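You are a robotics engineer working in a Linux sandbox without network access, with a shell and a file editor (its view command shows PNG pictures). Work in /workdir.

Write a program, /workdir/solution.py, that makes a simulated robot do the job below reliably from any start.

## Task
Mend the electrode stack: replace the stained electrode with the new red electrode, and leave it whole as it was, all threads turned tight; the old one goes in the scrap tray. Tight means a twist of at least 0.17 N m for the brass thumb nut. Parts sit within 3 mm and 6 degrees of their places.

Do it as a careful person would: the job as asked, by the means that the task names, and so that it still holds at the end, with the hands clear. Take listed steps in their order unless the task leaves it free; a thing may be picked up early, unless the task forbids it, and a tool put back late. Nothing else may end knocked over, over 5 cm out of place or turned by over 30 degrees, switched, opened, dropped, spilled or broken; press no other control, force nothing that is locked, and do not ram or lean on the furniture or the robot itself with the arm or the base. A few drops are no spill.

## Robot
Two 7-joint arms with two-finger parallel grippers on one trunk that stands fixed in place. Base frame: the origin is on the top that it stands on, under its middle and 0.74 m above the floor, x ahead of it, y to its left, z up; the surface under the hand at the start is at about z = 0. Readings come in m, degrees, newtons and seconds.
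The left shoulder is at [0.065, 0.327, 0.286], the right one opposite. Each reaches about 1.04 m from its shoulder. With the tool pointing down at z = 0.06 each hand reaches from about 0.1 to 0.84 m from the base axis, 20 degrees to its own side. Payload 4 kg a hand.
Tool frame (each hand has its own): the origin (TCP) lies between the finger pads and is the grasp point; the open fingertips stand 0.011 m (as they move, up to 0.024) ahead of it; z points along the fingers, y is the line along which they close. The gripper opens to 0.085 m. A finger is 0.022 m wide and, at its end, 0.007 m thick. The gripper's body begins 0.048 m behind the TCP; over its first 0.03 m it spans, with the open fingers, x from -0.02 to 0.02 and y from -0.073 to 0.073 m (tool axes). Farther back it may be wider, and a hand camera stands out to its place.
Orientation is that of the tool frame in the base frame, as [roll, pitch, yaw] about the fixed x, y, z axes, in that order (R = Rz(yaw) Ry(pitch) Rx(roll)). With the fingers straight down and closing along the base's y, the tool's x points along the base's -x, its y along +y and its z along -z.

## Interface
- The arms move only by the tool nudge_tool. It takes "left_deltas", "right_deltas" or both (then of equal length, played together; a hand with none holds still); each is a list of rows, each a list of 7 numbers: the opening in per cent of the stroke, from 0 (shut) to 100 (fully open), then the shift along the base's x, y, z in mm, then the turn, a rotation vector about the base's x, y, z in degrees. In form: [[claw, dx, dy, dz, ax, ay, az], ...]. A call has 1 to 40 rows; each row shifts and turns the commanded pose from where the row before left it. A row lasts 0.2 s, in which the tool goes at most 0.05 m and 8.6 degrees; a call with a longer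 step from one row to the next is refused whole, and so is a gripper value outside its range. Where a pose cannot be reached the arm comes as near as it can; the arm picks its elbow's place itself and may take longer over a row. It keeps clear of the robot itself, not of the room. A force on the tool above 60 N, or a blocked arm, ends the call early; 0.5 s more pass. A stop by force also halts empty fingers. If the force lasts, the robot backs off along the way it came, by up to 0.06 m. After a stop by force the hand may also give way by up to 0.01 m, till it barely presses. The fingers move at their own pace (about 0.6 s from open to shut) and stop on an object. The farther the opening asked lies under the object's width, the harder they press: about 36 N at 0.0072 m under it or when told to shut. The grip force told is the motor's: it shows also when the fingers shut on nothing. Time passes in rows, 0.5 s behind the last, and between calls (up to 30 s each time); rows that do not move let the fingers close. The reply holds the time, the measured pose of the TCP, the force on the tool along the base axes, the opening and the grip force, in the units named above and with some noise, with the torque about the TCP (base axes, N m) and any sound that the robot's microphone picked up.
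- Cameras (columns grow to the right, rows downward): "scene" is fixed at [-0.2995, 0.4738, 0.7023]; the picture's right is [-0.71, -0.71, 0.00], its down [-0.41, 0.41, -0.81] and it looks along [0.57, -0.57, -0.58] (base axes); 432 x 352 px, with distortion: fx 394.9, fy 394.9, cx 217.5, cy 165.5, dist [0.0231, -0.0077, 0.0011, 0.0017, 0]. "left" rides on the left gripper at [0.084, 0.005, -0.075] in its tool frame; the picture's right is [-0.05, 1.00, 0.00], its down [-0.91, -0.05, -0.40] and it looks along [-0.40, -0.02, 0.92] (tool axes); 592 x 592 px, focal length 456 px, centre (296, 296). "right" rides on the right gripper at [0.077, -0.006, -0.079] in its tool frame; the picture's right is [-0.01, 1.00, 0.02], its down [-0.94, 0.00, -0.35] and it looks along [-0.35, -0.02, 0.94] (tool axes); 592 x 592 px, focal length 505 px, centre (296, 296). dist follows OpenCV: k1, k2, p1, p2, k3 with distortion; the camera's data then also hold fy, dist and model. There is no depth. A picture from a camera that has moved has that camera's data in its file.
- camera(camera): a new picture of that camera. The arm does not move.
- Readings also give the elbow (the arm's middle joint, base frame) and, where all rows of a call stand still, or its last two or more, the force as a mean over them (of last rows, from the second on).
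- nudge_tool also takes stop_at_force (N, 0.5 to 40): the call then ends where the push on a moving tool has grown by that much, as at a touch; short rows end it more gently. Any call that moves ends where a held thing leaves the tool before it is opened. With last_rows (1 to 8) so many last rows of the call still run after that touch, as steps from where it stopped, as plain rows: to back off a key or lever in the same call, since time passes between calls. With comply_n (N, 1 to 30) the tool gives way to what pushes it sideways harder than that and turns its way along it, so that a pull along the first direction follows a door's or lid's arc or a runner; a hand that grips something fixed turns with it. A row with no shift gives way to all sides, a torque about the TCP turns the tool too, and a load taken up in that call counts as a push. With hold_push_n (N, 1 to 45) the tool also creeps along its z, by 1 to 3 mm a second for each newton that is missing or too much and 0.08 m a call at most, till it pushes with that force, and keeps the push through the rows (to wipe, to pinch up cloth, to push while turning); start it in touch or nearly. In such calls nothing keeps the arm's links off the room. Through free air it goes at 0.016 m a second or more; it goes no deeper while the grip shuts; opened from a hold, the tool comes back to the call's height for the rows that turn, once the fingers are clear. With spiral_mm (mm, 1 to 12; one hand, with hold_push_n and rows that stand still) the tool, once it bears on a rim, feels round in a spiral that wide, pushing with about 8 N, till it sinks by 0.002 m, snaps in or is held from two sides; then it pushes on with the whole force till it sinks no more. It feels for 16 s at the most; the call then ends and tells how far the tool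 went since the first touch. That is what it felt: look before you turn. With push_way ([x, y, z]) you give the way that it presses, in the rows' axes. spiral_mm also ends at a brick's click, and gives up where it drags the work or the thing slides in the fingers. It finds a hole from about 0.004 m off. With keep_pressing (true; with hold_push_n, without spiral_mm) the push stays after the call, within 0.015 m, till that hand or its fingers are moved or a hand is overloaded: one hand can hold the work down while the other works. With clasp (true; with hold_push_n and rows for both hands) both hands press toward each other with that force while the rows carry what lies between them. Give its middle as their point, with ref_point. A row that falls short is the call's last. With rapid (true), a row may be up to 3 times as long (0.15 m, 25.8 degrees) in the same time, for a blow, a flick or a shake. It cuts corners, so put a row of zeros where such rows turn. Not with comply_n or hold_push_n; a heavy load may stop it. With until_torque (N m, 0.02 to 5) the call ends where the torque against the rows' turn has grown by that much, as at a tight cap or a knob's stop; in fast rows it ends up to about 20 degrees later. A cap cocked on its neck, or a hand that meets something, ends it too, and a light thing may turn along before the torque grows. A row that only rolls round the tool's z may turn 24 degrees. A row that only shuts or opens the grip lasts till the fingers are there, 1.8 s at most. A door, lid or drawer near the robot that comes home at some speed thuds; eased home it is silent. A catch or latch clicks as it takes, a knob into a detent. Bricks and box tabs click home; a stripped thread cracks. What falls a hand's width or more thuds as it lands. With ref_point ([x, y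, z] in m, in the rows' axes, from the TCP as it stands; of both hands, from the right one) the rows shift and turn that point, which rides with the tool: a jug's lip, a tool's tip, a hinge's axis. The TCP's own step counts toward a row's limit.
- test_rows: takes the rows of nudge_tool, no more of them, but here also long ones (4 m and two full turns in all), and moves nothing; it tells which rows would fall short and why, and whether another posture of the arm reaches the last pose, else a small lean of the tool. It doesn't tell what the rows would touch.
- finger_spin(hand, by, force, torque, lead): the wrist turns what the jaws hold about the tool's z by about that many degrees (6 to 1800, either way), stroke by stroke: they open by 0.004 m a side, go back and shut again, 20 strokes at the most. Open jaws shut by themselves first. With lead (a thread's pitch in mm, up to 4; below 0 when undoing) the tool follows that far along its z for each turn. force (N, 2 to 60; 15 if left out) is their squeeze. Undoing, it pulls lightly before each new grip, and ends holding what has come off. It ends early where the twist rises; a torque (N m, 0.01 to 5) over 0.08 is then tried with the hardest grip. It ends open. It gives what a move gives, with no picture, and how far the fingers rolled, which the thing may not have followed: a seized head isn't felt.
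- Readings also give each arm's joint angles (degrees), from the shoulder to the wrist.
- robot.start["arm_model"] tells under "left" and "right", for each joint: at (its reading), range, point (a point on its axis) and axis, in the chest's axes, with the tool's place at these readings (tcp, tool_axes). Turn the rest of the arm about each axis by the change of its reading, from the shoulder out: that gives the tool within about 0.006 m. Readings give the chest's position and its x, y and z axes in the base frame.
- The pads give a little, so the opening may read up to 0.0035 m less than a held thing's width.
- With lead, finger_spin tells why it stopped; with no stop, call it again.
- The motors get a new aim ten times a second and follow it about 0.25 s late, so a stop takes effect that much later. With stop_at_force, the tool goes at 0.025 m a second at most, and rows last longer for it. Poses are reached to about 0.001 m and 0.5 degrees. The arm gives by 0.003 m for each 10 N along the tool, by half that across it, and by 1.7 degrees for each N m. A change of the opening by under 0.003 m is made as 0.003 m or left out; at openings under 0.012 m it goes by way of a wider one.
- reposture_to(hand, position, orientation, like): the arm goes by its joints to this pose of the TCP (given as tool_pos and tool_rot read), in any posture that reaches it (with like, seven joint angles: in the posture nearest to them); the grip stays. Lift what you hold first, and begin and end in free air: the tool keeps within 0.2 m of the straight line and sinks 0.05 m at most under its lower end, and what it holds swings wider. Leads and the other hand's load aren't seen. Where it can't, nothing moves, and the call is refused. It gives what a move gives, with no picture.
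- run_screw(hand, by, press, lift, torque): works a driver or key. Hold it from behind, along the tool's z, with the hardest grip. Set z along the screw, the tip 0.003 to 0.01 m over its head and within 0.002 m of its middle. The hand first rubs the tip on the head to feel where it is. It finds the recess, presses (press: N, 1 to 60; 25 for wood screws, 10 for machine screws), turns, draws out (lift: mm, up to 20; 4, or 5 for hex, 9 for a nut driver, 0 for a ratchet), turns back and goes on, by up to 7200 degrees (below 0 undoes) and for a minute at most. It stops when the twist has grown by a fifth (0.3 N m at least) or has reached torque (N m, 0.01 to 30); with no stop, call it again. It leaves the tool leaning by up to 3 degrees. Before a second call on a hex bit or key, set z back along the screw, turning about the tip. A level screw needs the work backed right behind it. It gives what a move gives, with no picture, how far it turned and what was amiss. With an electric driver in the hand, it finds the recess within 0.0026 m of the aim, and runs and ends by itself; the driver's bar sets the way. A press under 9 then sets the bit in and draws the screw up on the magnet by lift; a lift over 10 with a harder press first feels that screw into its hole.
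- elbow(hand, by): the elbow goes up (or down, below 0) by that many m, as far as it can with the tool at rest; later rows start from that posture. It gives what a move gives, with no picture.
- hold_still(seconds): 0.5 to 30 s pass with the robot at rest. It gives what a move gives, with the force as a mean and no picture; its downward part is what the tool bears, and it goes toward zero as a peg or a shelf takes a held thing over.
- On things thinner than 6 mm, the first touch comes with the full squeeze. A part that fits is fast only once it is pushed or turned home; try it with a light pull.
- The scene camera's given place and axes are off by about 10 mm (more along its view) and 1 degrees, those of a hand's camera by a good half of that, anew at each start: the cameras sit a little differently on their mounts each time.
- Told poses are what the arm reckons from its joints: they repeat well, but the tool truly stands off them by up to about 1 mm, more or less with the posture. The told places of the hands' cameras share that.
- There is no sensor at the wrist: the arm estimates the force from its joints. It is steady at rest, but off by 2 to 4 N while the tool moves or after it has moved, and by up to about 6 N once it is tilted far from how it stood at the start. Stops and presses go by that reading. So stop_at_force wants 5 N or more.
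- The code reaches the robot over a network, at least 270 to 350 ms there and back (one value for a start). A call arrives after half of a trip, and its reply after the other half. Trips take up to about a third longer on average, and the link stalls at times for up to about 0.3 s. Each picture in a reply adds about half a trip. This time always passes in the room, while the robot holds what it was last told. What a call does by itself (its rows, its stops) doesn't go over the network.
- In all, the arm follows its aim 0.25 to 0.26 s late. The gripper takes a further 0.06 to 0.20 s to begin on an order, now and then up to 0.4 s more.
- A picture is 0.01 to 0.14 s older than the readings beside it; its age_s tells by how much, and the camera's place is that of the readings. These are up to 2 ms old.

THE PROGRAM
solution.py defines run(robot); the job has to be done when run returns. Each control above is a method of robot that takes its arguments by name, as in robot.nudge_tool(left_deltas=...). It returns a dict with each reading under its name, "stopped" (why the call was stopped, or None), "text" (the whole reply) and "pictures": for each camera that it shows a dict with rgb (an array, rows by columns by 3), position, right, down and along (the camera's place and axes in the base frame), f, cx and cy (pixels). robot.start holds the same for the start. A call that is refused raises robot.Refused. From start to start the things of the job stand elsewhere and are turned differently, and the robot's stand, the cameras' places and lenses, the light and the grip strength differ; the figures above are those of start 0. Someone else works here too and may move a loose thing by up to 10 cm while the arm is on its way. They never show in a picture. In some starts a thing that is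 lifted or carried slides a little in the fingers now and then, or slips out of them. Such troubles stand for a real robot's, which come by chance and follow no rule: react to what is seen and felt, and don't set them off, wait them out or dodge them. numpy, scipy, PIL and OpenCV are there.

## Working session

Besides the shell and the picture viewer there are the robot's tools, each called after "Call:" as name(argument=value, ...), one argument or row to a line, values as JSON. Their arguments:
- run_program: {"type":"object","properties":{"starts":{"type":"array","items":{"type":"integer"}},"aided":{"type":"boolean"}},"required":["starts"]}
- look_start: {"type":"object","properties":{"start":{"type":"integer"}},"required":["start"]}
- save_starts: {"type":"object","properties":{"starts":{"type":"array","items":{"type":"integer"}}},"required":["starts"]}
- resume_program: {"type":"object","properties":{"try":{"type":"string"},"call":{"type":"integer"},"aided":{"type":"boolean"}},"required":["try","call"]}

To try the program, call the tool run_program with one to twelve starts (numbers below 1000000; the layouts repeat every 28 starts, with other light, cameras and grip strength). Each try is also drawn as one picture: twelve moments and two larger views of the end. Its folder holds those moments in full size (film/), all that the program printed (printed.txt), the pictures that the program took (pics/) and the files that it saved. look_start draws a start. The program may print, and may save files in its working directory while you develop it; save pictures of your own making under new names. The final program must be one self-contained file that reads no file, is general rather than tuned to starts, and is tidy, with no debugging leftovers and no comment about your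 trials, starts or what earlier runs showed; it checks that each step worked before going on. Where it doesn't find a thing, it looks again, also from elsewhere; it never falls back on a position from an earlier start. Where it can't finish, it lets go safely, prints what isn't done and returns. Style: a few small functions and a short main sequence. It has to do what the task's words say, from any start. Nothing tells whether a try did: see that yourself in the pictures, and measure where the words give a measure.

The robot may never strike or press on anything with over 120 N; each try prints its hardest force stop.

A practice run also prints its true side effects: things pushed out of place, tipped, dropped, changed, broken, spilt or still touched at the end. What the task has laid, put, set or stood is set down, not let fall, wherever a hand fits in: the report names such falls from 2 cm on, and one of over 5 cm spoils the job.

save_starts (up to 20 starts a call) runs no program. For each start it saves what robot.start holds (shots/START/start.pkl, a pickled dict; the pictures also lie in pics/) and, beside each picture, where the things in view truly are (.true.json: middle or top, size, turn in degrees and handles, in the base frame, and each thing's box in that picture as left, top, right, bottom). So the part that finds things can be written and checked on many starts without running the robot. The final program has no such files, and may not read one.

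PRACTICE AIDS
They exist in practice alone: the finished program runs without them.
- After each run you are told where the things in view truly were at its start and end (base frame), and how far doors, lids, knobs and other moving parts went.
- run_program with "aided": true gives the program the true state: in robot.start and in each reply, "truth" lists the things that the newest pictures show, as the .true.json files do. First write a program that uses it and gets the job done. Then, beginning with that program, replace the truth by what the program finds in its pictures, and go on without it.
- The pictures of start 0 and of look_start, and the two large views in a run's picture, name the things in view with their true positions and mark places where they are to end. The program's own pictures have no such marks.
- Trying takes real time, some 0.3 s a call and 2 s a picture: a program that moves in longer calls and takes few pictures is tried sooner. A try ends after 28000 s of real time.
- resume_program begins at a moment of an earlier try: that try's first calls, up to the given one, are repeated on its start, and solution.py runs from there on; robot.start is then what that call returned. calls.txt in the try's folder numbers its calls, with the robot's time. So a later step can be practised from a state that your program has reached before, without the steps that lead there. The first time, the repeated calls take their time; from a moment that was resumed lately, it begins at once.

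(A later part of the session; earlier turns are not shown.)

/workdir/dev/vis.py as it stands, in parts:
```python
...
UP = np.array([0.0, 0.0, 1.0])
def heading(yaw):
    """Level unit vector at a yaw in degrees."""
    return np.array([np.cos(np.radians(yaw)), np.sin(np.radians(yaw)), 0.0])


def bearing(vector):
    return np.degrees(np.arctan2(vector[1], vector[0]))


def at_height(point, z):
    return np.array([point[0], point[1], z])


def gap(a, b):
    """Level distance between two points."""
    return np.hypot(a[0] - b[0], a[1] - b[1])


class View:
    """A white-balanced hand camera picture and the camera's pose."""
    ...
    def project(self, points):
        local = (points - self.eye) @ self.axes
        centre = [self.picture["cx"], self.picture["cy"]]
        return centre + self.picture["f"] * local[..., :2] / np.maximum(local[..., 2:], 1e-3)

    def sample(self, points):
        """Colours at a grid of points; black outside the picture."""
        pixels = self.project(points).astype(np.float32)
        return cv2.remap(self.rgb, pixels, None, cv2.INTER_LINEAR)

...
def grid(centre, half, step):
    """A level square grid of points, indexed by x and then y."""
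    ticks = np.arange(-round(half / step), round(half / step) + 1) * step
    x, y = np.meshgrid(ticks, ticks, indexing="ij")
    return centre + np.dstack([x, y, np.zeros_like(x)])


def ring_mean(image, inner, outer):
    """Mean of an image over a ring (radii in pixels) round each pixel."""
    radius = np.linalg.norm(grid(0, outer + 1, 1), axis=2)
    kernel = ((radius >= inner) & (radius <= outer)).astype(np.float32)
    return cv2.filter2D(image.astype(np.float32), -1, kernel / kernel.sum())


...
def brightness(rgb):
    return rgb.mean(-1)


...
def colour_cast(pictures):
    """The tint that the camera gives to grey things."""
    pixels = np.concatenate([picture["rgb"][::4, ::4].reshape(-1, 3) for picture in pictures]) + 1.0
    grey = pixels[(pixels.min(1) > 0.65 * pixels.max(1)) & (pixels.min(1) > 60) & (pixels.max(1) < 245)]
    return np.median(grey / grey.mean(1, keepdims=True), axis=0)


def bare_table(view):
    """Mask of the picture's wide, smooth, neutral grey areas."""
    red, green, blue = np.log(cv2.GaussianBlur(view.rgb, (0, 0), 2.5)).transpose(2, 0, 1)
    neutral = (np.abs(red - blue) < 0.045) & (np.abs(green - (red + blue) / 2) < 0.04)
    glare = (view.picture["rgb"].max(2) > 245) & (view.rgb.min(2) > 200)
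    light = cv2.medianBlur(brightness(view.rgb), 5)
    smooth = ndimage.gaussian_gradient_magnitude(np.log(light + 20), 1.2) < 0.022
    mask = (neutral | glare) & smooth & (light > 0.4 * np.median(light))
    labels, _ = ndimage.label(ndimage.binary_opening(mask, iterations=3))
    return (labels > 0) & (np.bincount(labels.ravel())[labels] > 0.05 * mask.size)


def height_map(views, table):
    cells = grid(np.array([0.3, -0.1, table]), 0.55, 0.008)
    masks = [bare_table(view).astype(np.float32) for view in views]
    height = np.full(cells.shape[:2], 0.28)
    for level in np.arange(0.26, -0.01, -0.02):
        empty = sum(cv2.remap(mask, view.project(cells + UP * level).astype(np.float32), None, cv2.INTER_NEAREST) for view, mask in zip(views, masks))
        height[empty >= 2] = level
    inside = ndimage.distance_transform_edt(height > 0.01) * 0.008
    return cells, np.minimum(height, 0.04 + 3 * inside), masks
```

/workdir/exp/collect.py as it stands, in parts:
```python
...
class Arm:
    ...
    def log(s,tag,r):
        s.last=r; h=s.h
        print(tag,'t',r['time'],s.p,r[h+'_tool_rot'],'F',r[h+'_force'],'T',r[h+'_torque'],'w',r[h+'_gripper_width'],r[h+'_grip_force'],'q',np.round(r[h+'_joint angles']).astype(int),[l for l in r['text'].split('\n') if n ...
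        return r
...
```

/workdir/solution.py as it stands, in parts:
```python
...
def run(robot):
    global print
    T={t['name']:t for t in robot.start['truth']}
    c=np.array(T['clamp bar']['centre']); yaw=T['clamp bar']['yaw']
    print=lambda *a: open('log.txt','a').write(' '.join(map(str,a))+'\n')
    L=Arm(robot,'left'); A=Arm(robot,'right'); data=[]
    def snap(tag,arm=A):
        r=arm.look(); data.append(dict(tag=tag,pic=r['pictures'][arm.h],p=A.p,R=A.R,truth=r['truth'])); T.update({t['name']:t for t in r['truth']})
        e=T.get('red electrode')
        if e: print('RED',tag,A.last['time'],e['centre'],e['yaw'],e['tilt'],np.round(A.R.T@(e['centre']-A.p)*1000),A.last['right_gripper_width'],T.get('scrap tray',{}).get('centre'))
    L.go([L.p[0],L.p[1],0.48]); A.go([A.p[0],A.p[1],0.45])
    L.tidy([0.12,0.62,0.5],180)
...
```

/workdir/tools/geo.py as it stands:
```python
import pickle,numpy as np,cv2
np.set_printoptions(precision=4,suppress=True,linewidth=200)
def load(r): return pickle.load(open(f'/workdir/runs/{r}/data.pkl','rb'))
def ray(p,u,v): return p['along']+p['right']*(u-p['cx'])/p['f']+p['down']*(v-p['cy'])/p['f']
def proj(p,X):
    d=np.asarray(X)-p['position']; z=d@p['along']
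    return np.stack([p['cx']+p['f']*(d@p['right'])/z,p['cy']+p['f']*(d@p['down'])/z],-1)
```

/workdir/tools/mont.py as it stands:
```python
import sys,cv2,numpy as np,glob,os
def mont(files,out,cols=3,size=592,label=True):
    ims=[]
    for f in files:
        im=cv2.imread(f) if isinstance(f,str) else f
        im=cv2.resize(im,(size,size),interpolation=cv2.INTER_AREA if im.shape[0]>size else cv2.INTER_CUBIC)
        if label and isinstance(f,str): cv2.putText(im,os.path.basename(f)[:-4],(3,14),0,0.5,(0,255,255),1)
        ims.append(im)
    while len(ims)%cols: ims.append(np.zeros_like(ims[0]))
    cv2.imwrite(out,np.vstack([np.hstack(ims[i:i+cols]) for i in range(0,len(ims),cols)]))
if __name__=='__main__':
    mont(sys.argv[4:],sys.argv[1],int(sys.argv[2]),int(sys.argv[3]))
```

View /workdir/out/v.png

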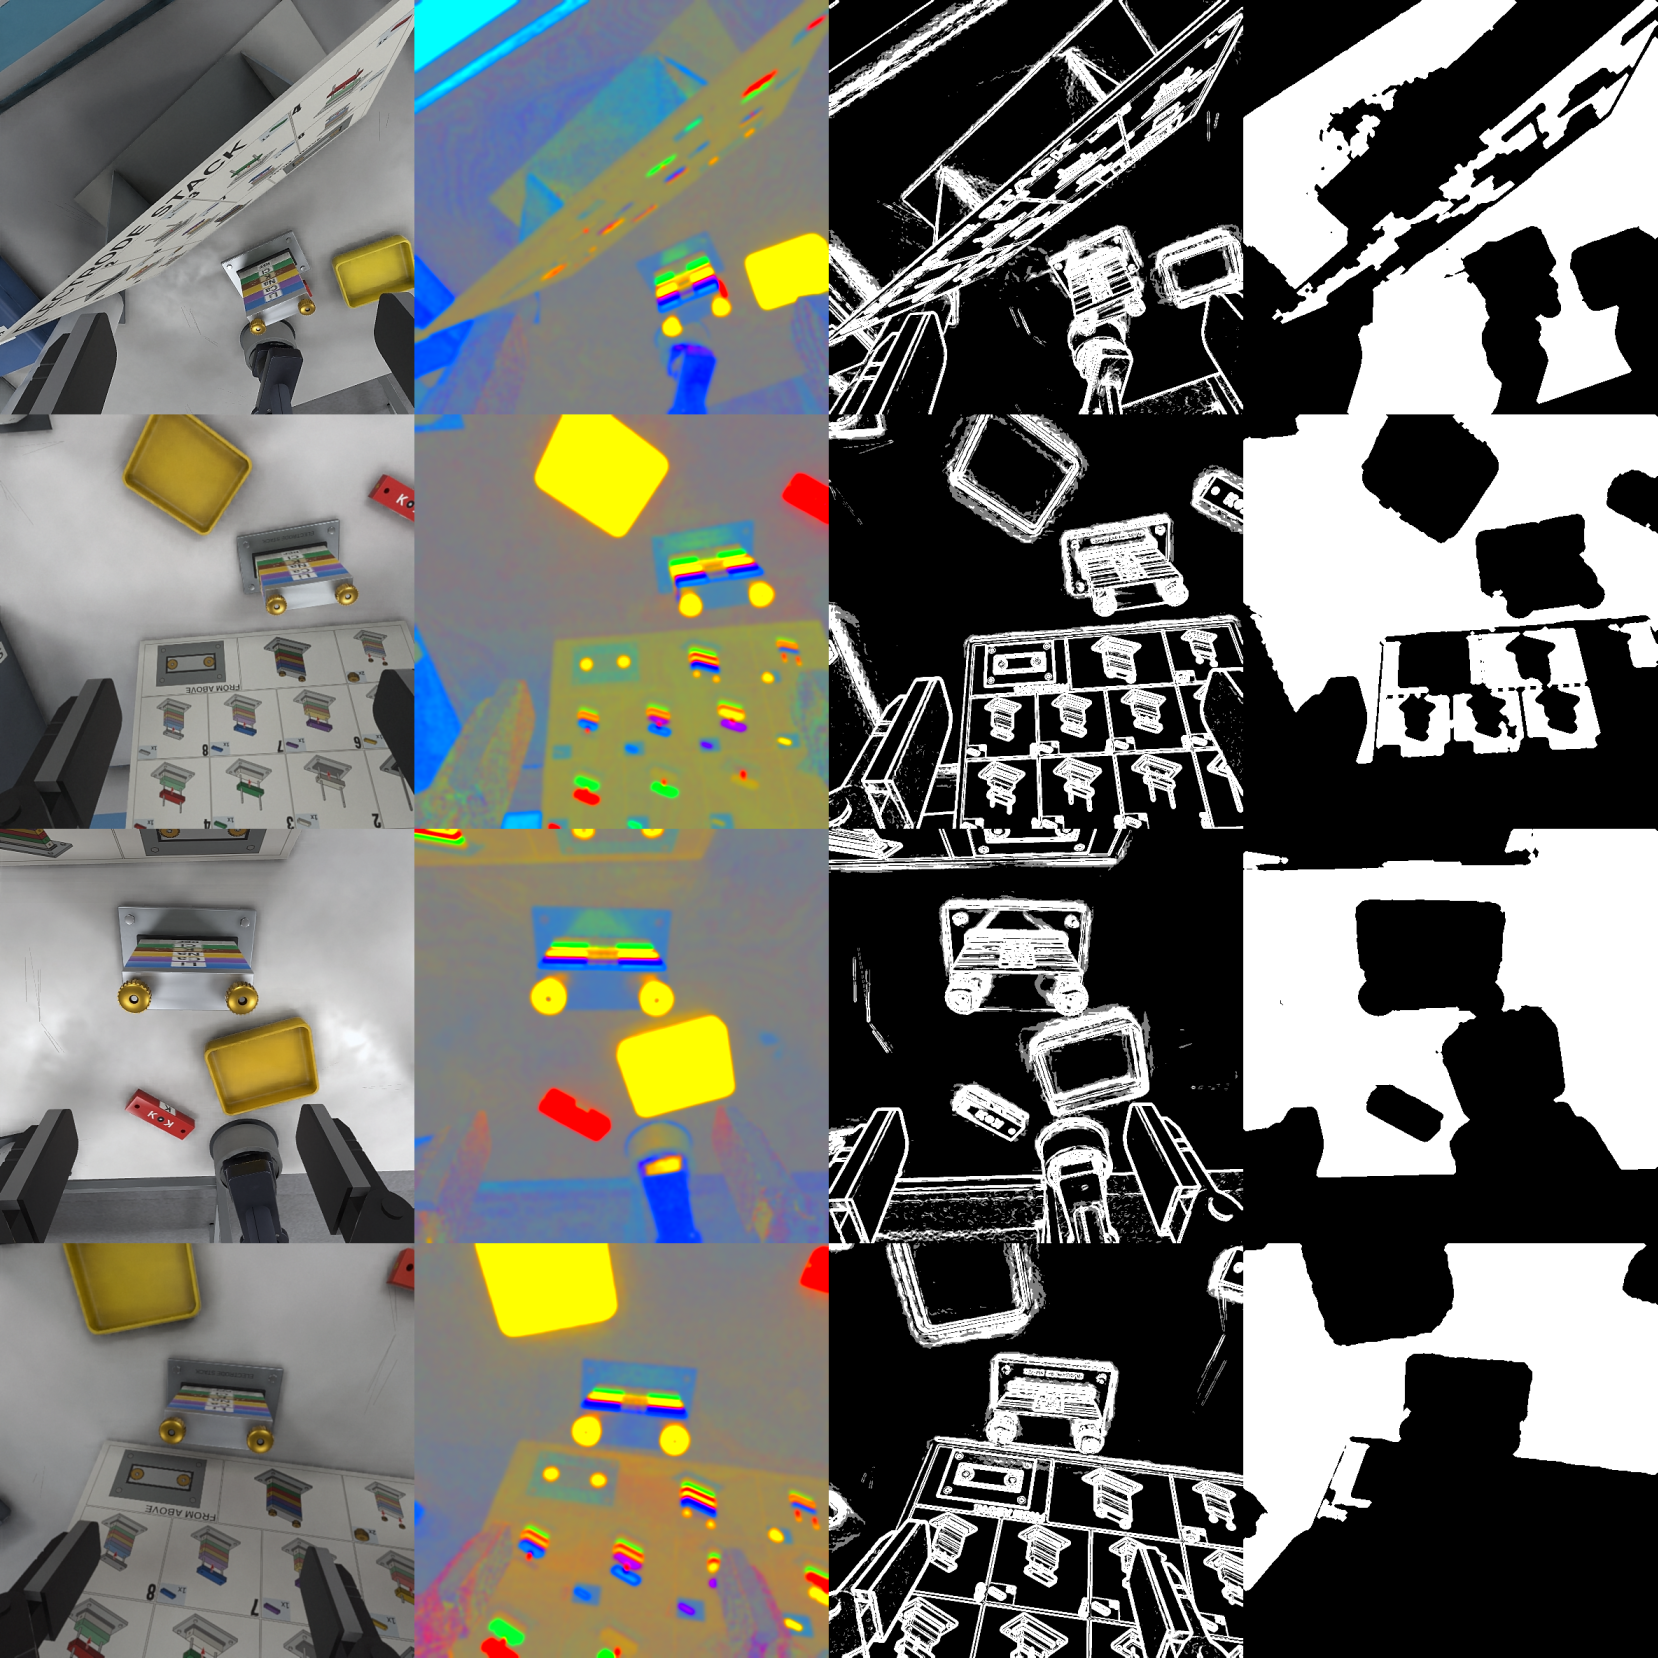

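```bash
cd /workdir && python - <<'E'
s=open('dev/vis.py').read()
a=s.index('    light = cv2.medianBlur'); b=s.index('def height_map')
s=s[:a]+'''    light = brightness(view.rgb)
    smooth = ndimage.gaussian_gradient_magnitude(np.log(light + 10), 1.1) < 0.016
    plain = (neutral | glare) & (light > 0.4 * np.median(light))
    labels, _ = ndimage.label(ndimage.binary_erosion(plain & smooth, iterations=3, border_value=1))
    wide = (labels > 0) & (np.bincount(labels.ravel())[labels] > 0.07 * labels.size)
    return ndimage.binary_dilation(wide, iterations=7, mask=plain)


'''+s[b:]
s=s.replace("    inside = ndimage.distance","    height = ndimage.grey_opening(height, 2)\n    inside = ndimage.distance")
open('dev/vis.py','w').write(s)
E
python /tmp/t4.py >/dev/null
```

```text
(no output)
```

View /workdir/out/v.png

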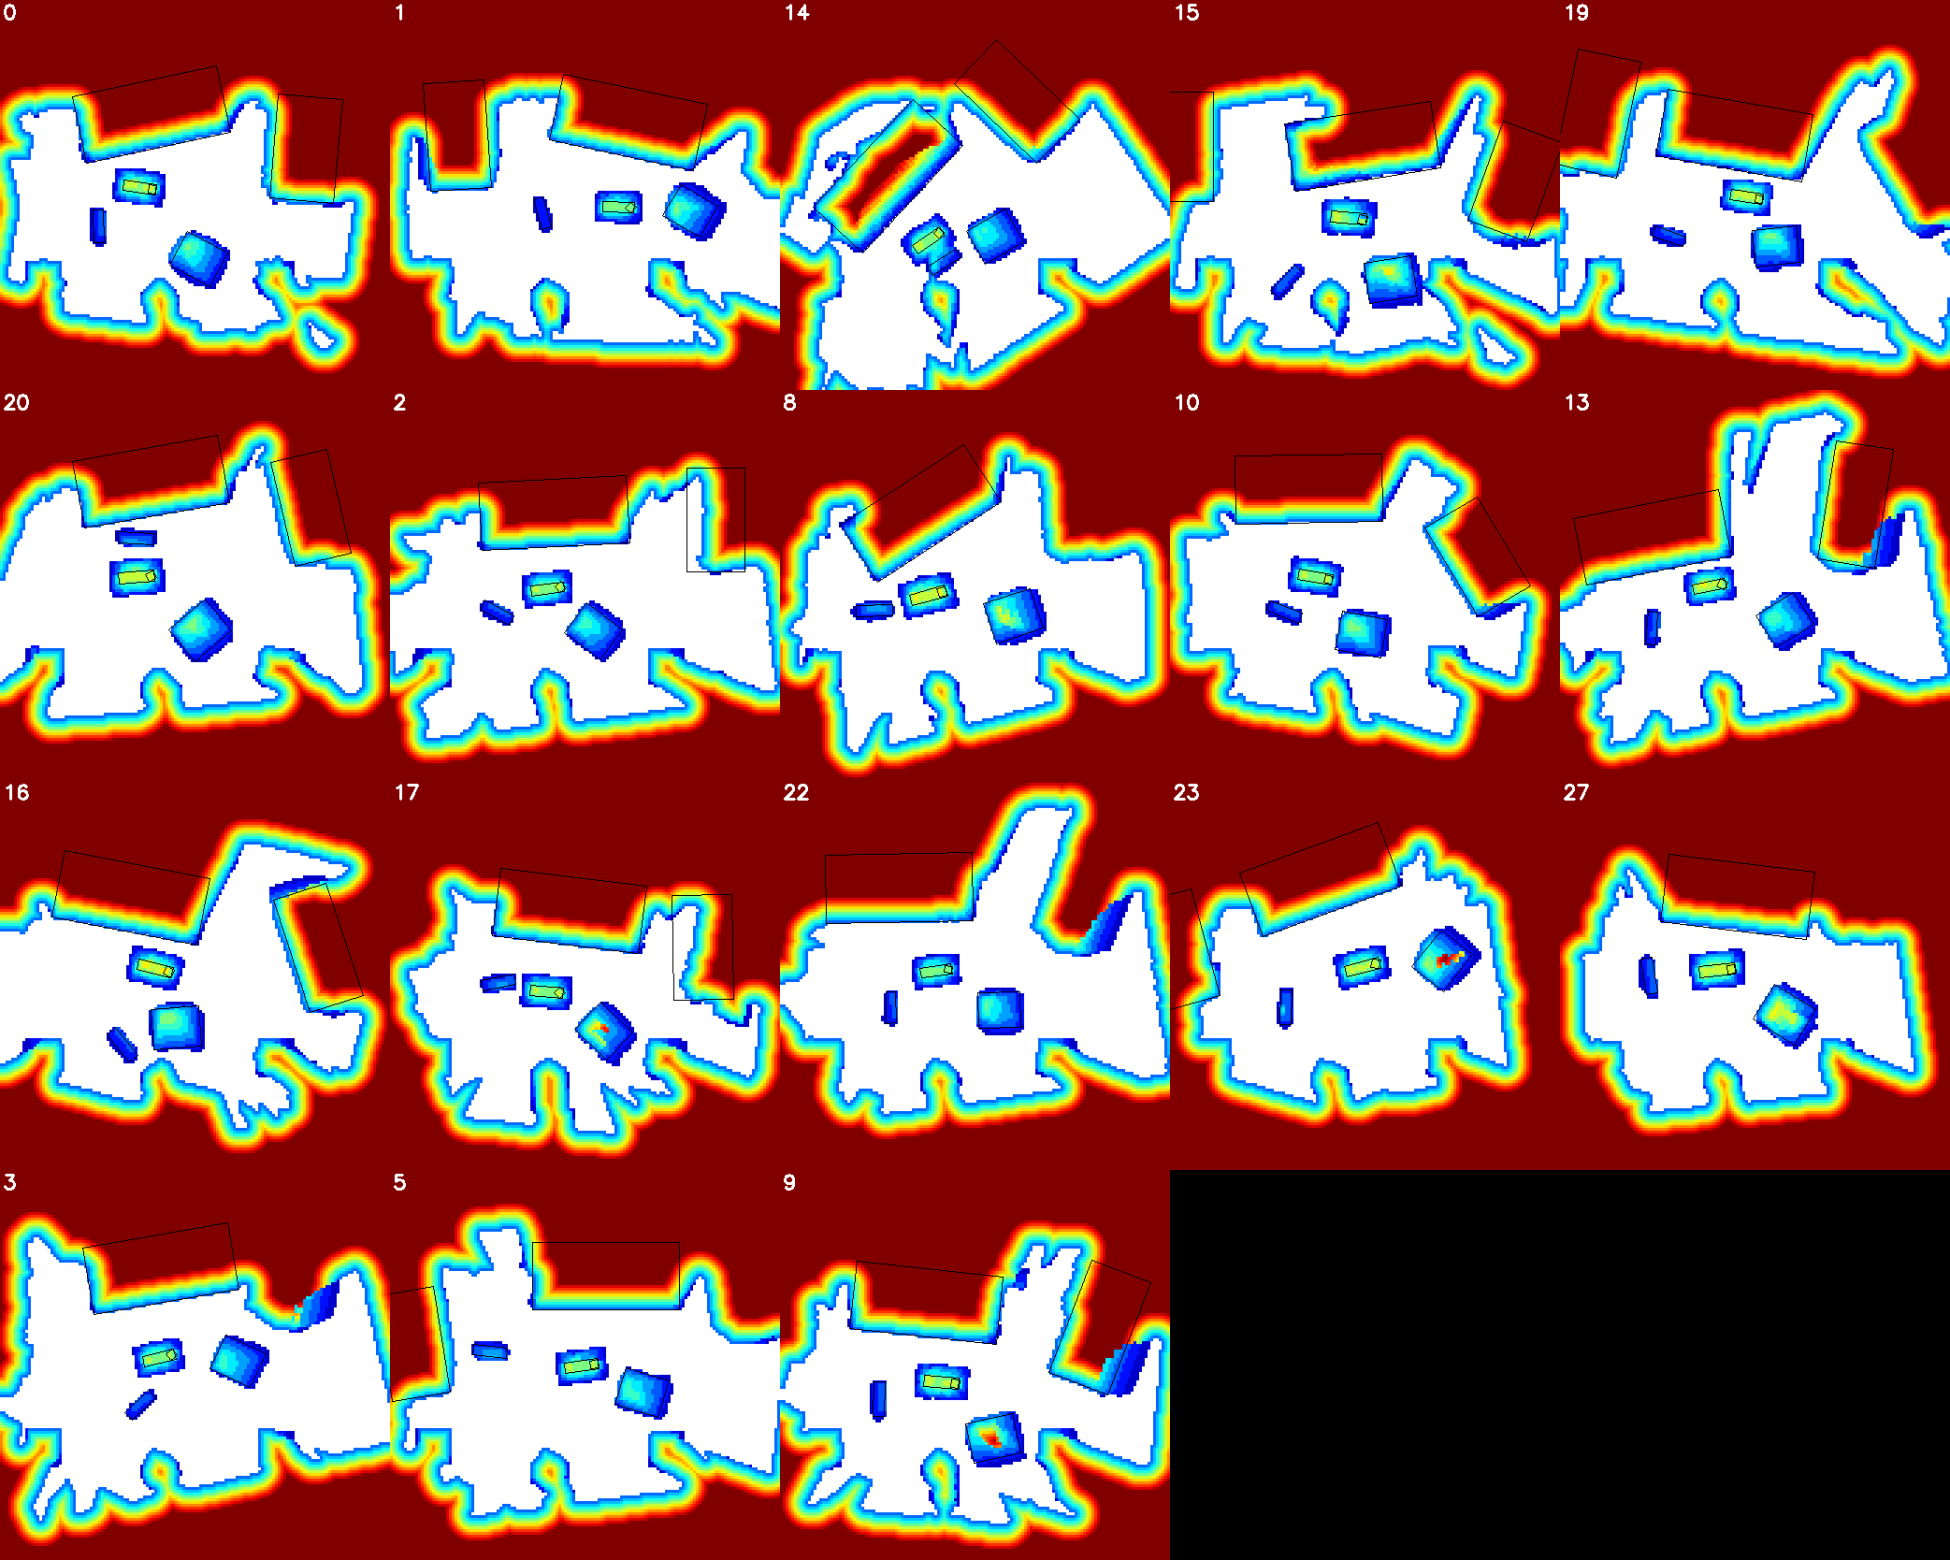

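```bash
cd /workdir && cat > /tmp/t5.py <<'E'
import sys,glob,time; sys.path[:0]=['tools','dev']
from geo import load
from vis import *
from mont import mont
import pickle
M=pickle.load(open('out/mounts2.pkl','rb'))
r=sys.argv[1]; m,N,X=M[r]; D=load(r); S=[d for d in D if d['tag'] in 'sc']; cast=colour_cast([d['pic'] for d in S[:6]])
ims=[]
for d in S:
    v=View(d['pic'],cast,m); im=np.clip(v.rgb,0,255).astype(np.uint8)[...,::-1].copy(); b=bare_table(v); im[b,0]//=2; ims.append(im)
mont(ims,'out/v.png',5,330)
E
python /tmp/t5.py 013_start14
```

```text
(no output)
```

View /workdir/out/v.png

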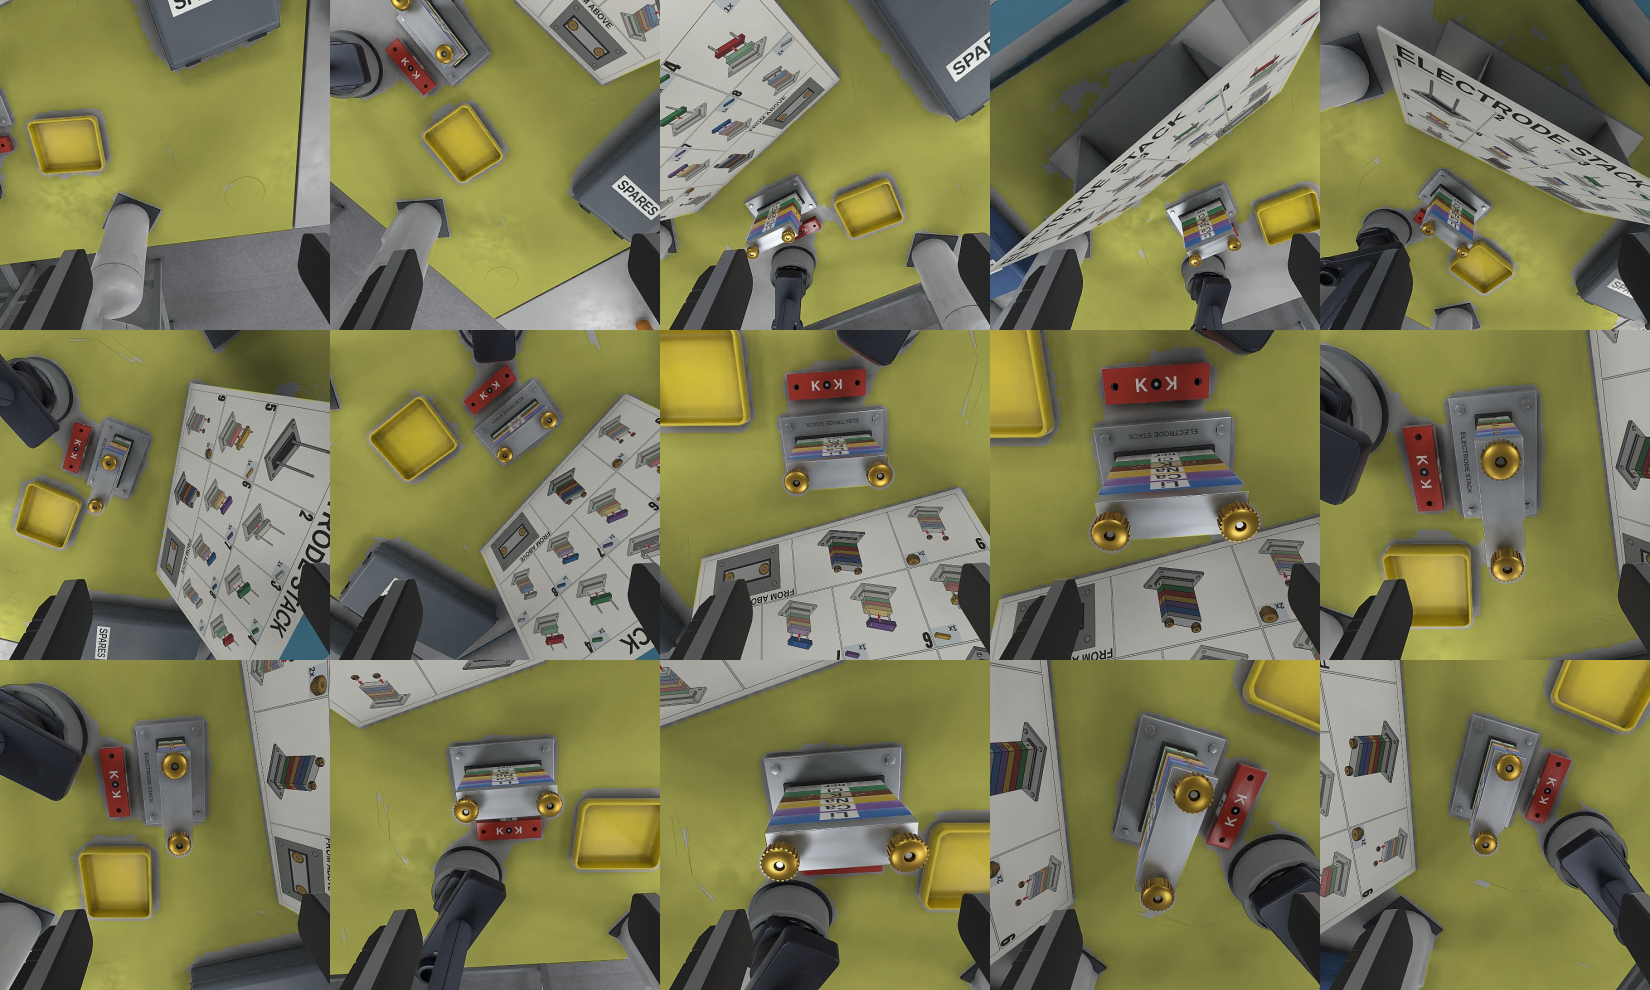

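```bash
cd /workdir && cat > /tmp/t6.py <<'E'
import sys,glob,time; sys.path[:0]=['tools','dev']
from geo import load
from vis import *
from mont import mont
import pickle
M=pickle.load(open('out/mounts2.pkl','rb'))
zs=np.arange(0.01,0.32,0.02); G=grid(np.array([0.0,0,0]),0.12,0.002); cnt=np.zeros((len(zs),)+G.shape[:2]); seen=cnt.copy()
for r,(m,N,X) in M.items():
    D=load(r); S=[d for d in D if d['tag'] in ('s','c','r1')]; cast=colour_cast([d['pic'] for d in S[:6]])
    for d in S:
        v=View(d['pic'],cast,m); b=bare_table(v).astype(np.float32)
        for i,z in enumerate(zs):
            uv=v.project(G+UP*z).astype(np.float32); cnt[i]+=cv2.remap(b,uv,None,0); seen[i]+=cv2.remap(b*0+1,uv,None,0)
ims=[]
for i,z in enumerate(zs):
    im=np.clip(cnt[i]/(seen[i]+1)*1500,0,255).astype(np.uint8); im=cv2.cvtColor(cv2.resize(im[::-1,::-1],None,fx=3,fy=3,interpolation=0),cv2.COLOR_GRAY2BGR)
    for k in range(1,363,30): im[k,::3]=(0,0,255) if k==181 else (0,200,0); im[::3,k]=(0,0,255) if k==181 else (0,200,0)
    cv2.putText(im,'%.2f'%z,(3,20),0,0.7,(255,0,255),2); ims.append(im)
r='013_start14'; m,N,X=M[r]; D=load(r); S=[d for d in D if d['tag'] in 'sc']; cast=colour_cast([d['pic'] for d in S[:6]])
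yaw=bearing(N[1]-N[0]); tab=N[:,2].min()-1.83*gap(*N)
for k,h in((8,0.006),(9,0.006),(12,0.006),(13,0.006)):
    v=View(S[k]['pic'],cast,m); g=grid(0,0.0905,0.0005); P=at_height(N.mean(0),tab+h)+g[...,:1]*heading(yaw)+g[...,1:2]*heading(yaw+90)
    im=np.clip(v.sample(P)*1.3,0,255).astype(np.uint8)[...,::-1].copy()
    for k in range(1,363,20): im[k,::5]=(0,200,0); im[::5,k]=(0,200,0)
    ims.append(im)
mont(ims,'out/v.png',5,363); print(gap(*N))
E
python /tmp/t6.py
```

```text
0.0736134622859439
```

View /workdir/out/v.png

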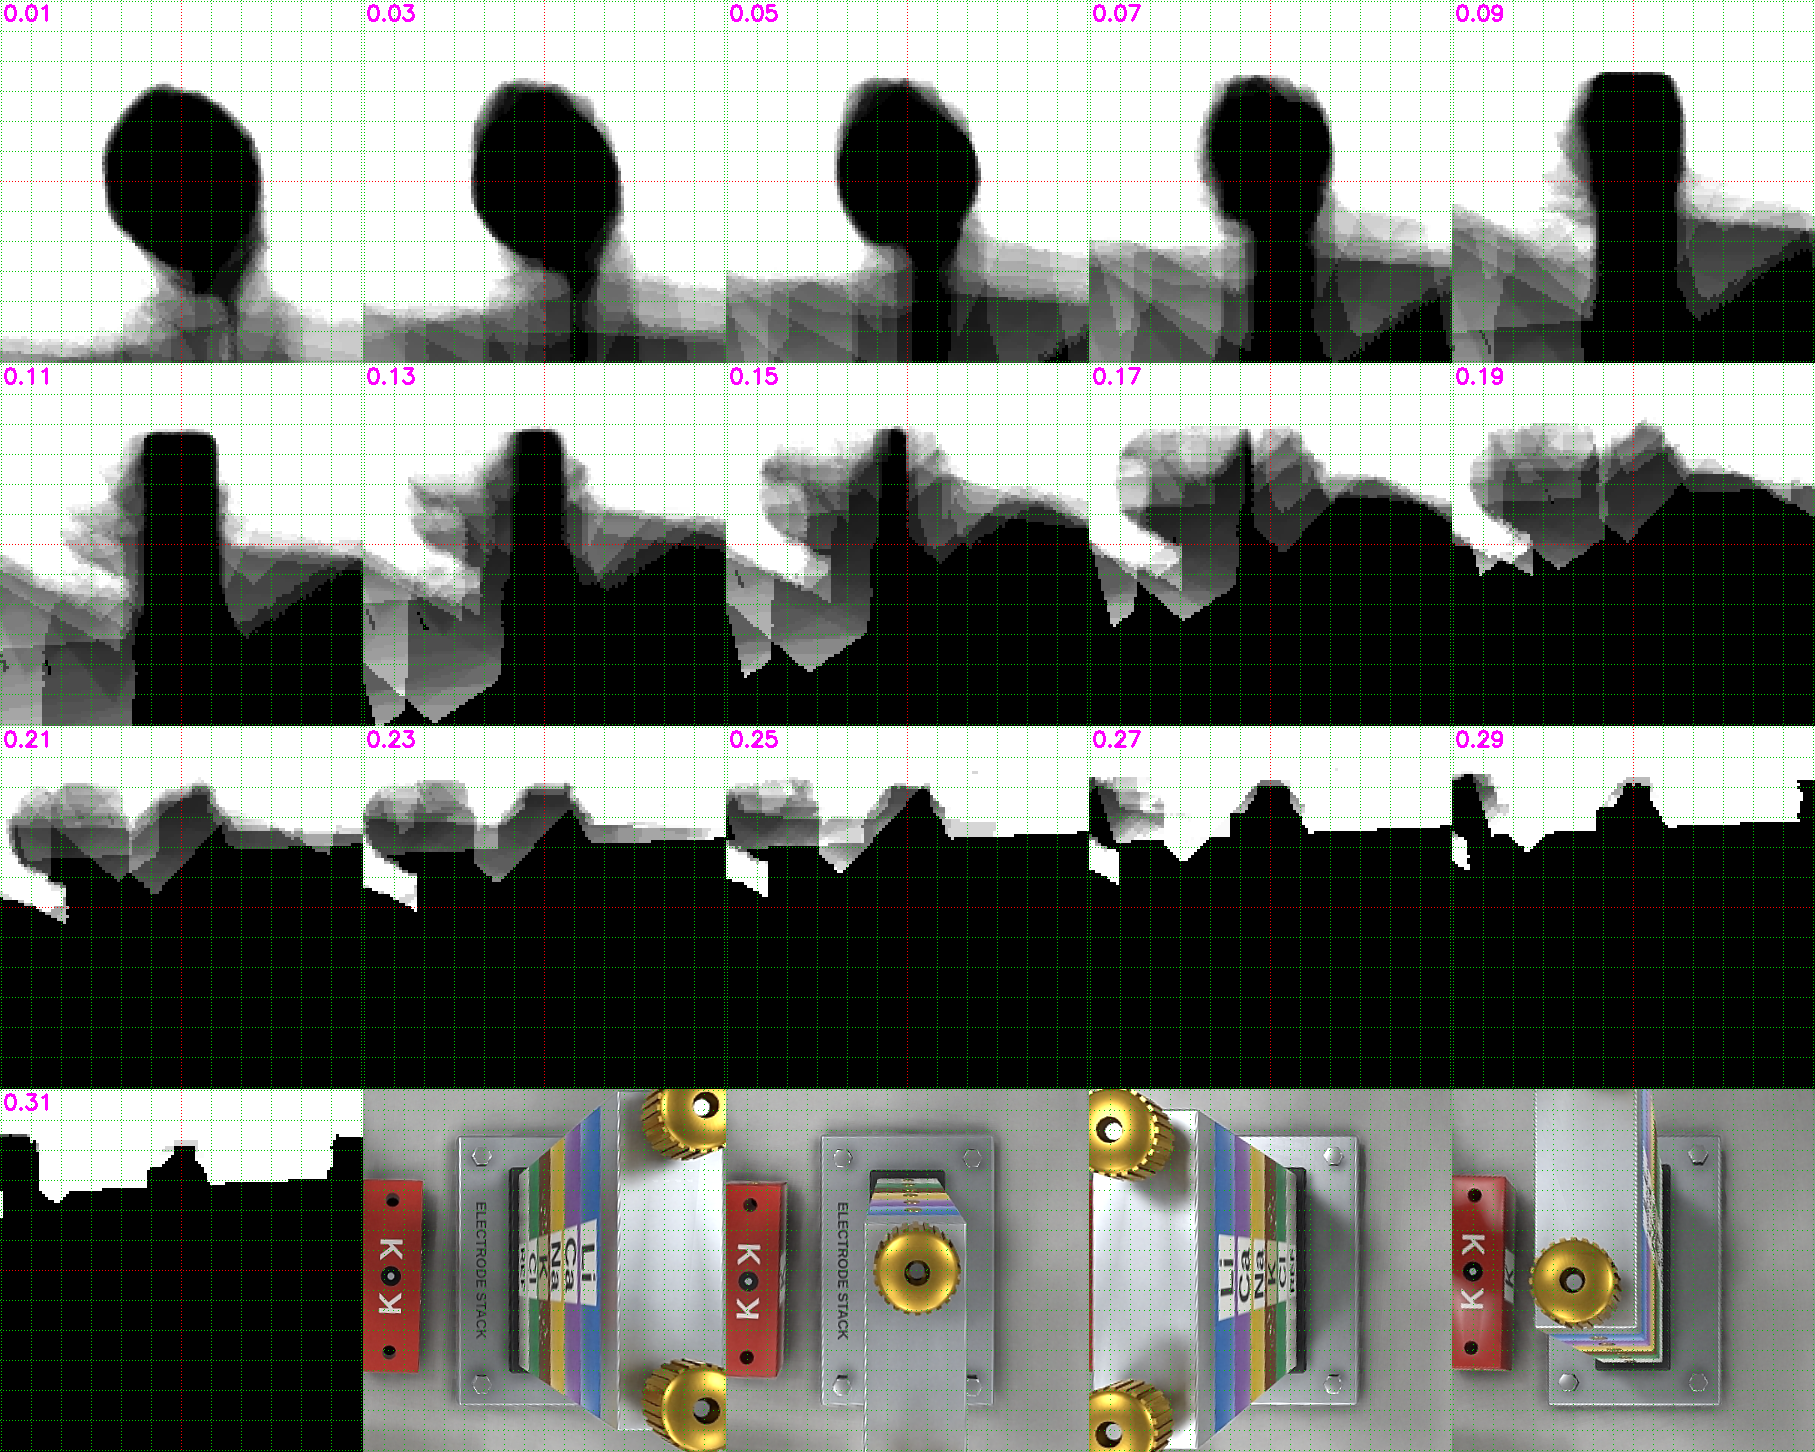

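```bash
cd /workdir && cat > dev/sol.py <<'E'
"""Mend the electrode stack: the stained electrode goes to the scrap tray, the red one in its place.

The right arm does the work, guided by its hand camera; the left one is put out of the way.
Lengths are in metres and angles in degrees. A part's place is the middle of its top face.
"""
import itertools
import time
from dataclasses import dataclass
from typing import NamedTuple

import cv2
import numpy as np
from scipy import ndimage
from scipy.optimize import least_squares
from scipy.spatial.transform import Rotation

UP = np.array([0.0, 0.0, 1.0])

# The robot.
SHOULDER = np.array([0.065, -0.327, 0.286])
WRIST_TO_TOOL = 0.31
FINGERTIP = 0.023
FULL_OPENING = 0.085

# Proportions of the things, in units of the distance between the stack's two rods.
ELECTRODE = np.array([1.265, 0.394, 0.21])
CLAMP_BAR = np.array([1.265, 0.394, 0.161])
NUT = np.array([0.305, 0.305, 0.198])
BASE_PLATE = np.array([1.82, 1.17, 0.1])
TRAY = np.array([1.71, 1.45, 0.33])
TRAY_FLOOR = 0.055
HOLE_RADIUS = 0.042
STACK_HEIGHT = 1.63
ROD_OVER_BAR = 0.19
THREAD_LENGTH = 0.095

THREAD_PITCH_MM = 1.0
TIGHT_TORQUE = 0.35
HUES = {"red": 358, "brown": 18, "yellow": 48, "green": 140, "blue": 212, "purple": 272}


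class Dropped(Exception):
    """The part in the hand has slipped out."""


class GiveUp(Exception):
    """A step cannot be done."""


# ---------------------------------------------------------------- geometry

def heading(yaw):
    return np.array([np.cos(np.radians(yaw)), np.sin(np.radians(yaw)), 0.0])


def bearing(vector):
    return np.degrees(np.arctan2(vector[1], vector[0]))


def near_angle(angle, middle):
    """The same angle, written within half a turn of middle."""
    return middle + (angle - middle + 180) % 360 - 180


def at_height(point, z):
    return np.array([point[0], point[1], z])


def gap(a, b):
    """Level distance between points."""
    return np.linalg.norm((a - b)[..., :2], axis=-1)


def grid(centre, half, step):
    """A level square grid of points, indexed by x and then y."""
    ticks = np.arange(-round(half / step), round(half / step) + 1) * step
    x, y = np.meshgrid(ticks, ticks, indexing="ij")
    return centre + np.dstack([x, y, np.zeros_like(x)])


def outline(centre, yaw, size):
    """Points along the edges of a level rectangle, and their outward normals."""
    points, normals = [], []
    for side in range(4):
        reach, span = size[side % 2] / 2, size[1 - side % 2] / 2
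        normal, along = heading(yaw + 90 * side), heading(yaw + 90 * side + 90)
        for offset in np.linspace(-span, span, int(span / 0.003) + 2):
            points.append(centre + reach * normal + offset * along)
            normals.append(normal)
    return np.array(points), np.array(normals)


def circle(centre, radius):
    """Points on a level circle, and their outward normals."""
    normals = np.array([heading(angle) for angle in range(0, 360, 10)])
    return centre + radius * normals, normals


def outside_by(points, centre, yaw, size):
    """How far points lie outside a level rectangle (below zero: inside it)."""
    local = (points - centre) @ np.column_stack([heading(yaw), heading(yaw + 90)])
    return np.max(np.abs(local) - size[:2] / 2, axis=-1)


def triangulate(eyes, points):
    """Where the lines of sight through some points meet, and by how much they miss."""
    ways = (points - eyes) / np.linalg.norm(points - eyes, axis=1, keepdims=True)
    across = np.eye(3) - ways[:, :, None] * ways[:, None, :]
    meeting = np.linalg.lstsq(across.reshape(-1, 3), (across @ eyes[..., None]).ravel(), rcond=None)[0]
    return meeting, np.linalg.norm(across @ (meeting - eyes)[..., None], axis=1).max()


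class Pose(NamedTuple):
    """A tool pose: fingers down, the camera facing along yaw, then tilted by the rotation vector lean."""
    point: np.ndarray
    yaw: float
    lean: np.ndarray = np.zeros(3)

    @property
    def rotation(self):
        return Rotation.from_rotvec(self.lean, degrees=True) * Rotation.from_euler("yz", [180, self.yaw], degrees=True)

    def backed(self, distance):
        return self._replace(point=self.point - distance * self.rotation.apply(UP))

    def at(self, z):
        return self._replace(point=at_height(self.point, z))


def easy_yaw(point):
    """The yaw at which the right wrist is in the middle of its range."""
    return bearing(point - SHOULDER) - 180


def poses_between(start, goal, step, turn):
    """Evenly spaced poses up to goal, turning the way that the wrist's range allows."""
    goal = goal._replace(yaw=near_angle(goal.yaw, easy_yaw(goal.point)))
    angle = abs(goal.yaw - start.yaw) + np.linalg.norm(goal.lean - start.lean)
    count = int(max(np.linalg.norm(goal.point - start.point) / step, angle / turn)) + 1
    return [Pose(*(a + (b - a) * k / count for a, b in zip(start, goal))) for k in range(count + 1)]


def reachable(pose):
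    span = np.linalg.norm(pose.backed(WRIST_TO_TOOL).point - SHOULDER)
    return 0.258 < span < 0.715 and abs(near_angle(pose.yaw - easy_yaw(pose.point), 0)) < 160


SURVEY = [Pose(np.array([x, y, 0.37]), yaw) for x, y, yaw in (
    (0.34, -0.25, -120), (0.26, -0.02, -90), (0.33, 0.1, -170), (0.27, 0.2, -100), (0.18, 0.15, -30), (0.2, -0.08, 0))]
WIDER_SURVEY = [Pose(np.array([x, y, 0.37]), yaw) for x, y, yaw in (
    (0.28, -0.3, -40), (0.3, -0.42, -110), (0.4, -0.15, -200), (0.25, -0.1, -170), (0.3, 0.1, -260), (0.18, 0.2, -240))]


# ---------------------------------------------------------------- vision

class View:
    """A white-balanced picture from the hand camera, with the camera's pose."""

    def __init__(self, picture, cast, mount):
        self.picture = picture
        self.rgb = ((picture["rgb"] + 1.0) / cast).astype(np.float32)
        self.remount(mount)

    def remount(self, mount):
        """Correct the told pose by a turn (radians) and a shift in the camera's own axes."""
        told = np.column_stack([self.picture[key] for key in ("right", "down", "along")])
        self.axes = told @ Rotation.from_rotvec(mount[:3]).as_matrix()
        self.eye = self.picture["position"] + told @ mount[3:]

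    def project(self, points):
        local = (points - self.eye) @ self.axes
        middle = [self.picture["cx"], self.picture["cy"]]
        return middle + self.picture["f"] * local[..., :2] / np.maximum(local[..., 2:], 1e-3)

    def sample(self, points, image=None):
        """What the picture, or a mask of it, shows at a grid of points; zero outside it."""
        image = self.rgb if image is None else image.astype(np.float32)
        return cv2.remap(image, self.project(points).astype(np.float32), None, cv2.INTER_LINEAR)

    def slide(self, points, z):
        """Points moved along their lines of sight to height z."""
        return self.eye + (points - self.eye) * (z - self.eye[2]) / (points[..., 2:] - self.eye[2])

    def floor(self, z):
        """A millimetre grid over what the picture covers at height z."""
        return grid(self.slide(self.eye + self.axes[:, 2], z), 0.7 * (self.eye[2] - z), 0.001)


def colour_cast(pictures):
    """The tint that the camera gives to grey things."""
    pixels = np.concatenate([picture["rgb"][::4, ::4].reshape(-1, 3) for picture in pictures]) + 1.0
    grey = pixels[(pixels.min(1) > 0.65 * pixels.max(1)) & (pixels.min(1) > 60) & (pixels.max(1) < 245)]
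    return np.median(grey / grey.mean(1, keepdims=True), axis=0)


def brightness(rgb):
    return rgb.mean(-1)


def yellowness(rgb):
    return np.maximum(np.minimum(rgb[..., 0], 1.3 * rgb[..., 1]) - rgb[..., 2], 0)


def is_yellow(rgb):
    hue, saturation, value = cv2.split(cv2.cvtColor(rgb, cv2.COLOR_RGB2HSV))
    return (hue > 27) & (hue < 66) & (saturation > 0.35) & (value > 25)


def ring_mean(image, inner, outer):
    """Mean of an image over a ring (radii in pixels) round each pixel."""
    radius = np.linalg.norm(grid(0, outer + 1, 1), axis=2)
    kernel = ((radius >= inner) & (radius <= outer)).astype(np.float32)
    return cv2.filter2D(image.astype(np.float32), -1, kernel / kernel.sum())


def peaks(points, score, least):
    """The points where a score peaks above least, best first."""
    found = (score == ndimage.maximum_filter(score, 11)) & (score > least)
    return points[found][np.argsort(-score[found])]


def edge_support(view, points, normals):
    """The share of an outline along which the picture shows an edge."""
    across = view.sample(points[:, None] + normals[:, None] * np.linspace(-0.003, 0.003, 13)[:, None])
    steps = np.abs(across[:, 2:] - across[:, :-2]).max(axis=(1, 2))
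    return np.mean(steps > 0.06 * across.mean(axis=(1, 2)) + 3)


def centre_hole(view, point, radius, channel):
    """The middle of the hole near a point, and how surely (0 to 1) the channel rises all round its rim."""
    step = 0.00015
    points = grid(point, radius + 0.003, step)
    slope = np.dstack(np.gradient(ndimage.gaussian_filter(channel(view.sample(points)), 1.5)))
    strength = np.linalg.norm(slope, axis=2, keepdims=True)
    slope /= strength + 0.5 * np.percentile(strength, 90) + 1e-6
    offsets = grid(0, radius + 0.0015, step)[..., :2]
    distance = np.linalg.norm(offsets, axis=2, keepdims=True) + 1e-9
    score = np.full(points.shape[:2], 1e-6)
    for size in radius * np.linspace(0.85, 1.15, 7):
        rim = np.exp(-((distance - size) / (2 * step)) ** 2)
        kernel = offsets / distance * rim / rim.sum()
        match = [cv2.filter2D(slope[..., k], -1, kernel[..., k], borderType=cv2.BORDER_CONSTANT) for k in (0, 1)]
        score = np.maximum(score, sum(match))
    weight = np.maximum(score - 0.9 * score.max(), 0)
    return np.tensordot(weight, points, 2) / weight.sum(), score.max()


def face_colour(view, centre, yaw, size):
    """The colour that most of a plate's top face has, or None."""
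    margin, _ = outline(centre, yaw, size * [0.9, 0.72, 1])
    hue, saturation, value = cv2.cvtColor(view.sample(margin[None]), cv2.COLOR_RGB2HSV)[0].T
    coloured = (saturation > 0.2) & (value > 30)
    if np.mean(~coloured & (value > 30)) > 0.85:
        return "grey"
    nearest = np.argmin([np.abs(near_angle(hue - known, 0)) for known in HUES.values()], axis=0)
    votes = np.bincount(nearest[coloured], minlength=len(HUES))
    return list(HUES)[votes.argmax()] if votes.max() > 0.55 * len(margin) else None


def plates_in(view, z, size, unit, colour):
    """The pairs of holes of plates of a colour whose tops lie at about height z."""
    points, radius = view.floor(z), HOLE_RADIUS * unit
    light = brightness(view.sample(points))
    around = ring_mean(light, 5, 7.5) + 3
    uneven = np.sqrt(np.abs(ring_mean((light + 3) ** 2, 5, 7.5) - around ** 2))
    holes = peaks(points, (around - ring_mean(light, 0, 2.3) - 1.5 * uneven) / around * (around > 20), 0.1)
    found = []
    for pair in map(np.array, itertools.combinations(holes[:60], 2)):
        scale, middle, yaw = gap(*pair) / unit, pair.mean(0), bearing(pair[1] - pair[0])
        if (0.88 < scale < 1.16 and face_colour(view, middle, yaw, size * scale) == colour
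                and edge_support(view, *outline(middle, yaw, size * scale)) > 0.6):
            found.append(np.array([centre_hole(view, hole, radius * scale, brightness)[0] for hole in pair]))
    return found


def nuts_in(view, z, unit):
    """The holes of brass nuts whose tops lie at about height z."""
    points = view.floor(z)
    rgb = view.sample(points)
    yellow = yellowness(rgb)
    hollow = 1 - (ring_mean(yellow, 0, 2.3) + 5) / (ring_mean(yellow, 4, 8) + 5)
    holes = peaks(points, hollow * (ring_mean(is_yellow(rgb), 4, 8.5) > 0.85), 0.2)
    rims = [centre_hole(view, hole, HOLE_RADIUS * unit, yellowness) for hole in holes
            if edge_support(view, *circle(hole, NUT[0] * unit / 2)) > 0.85]
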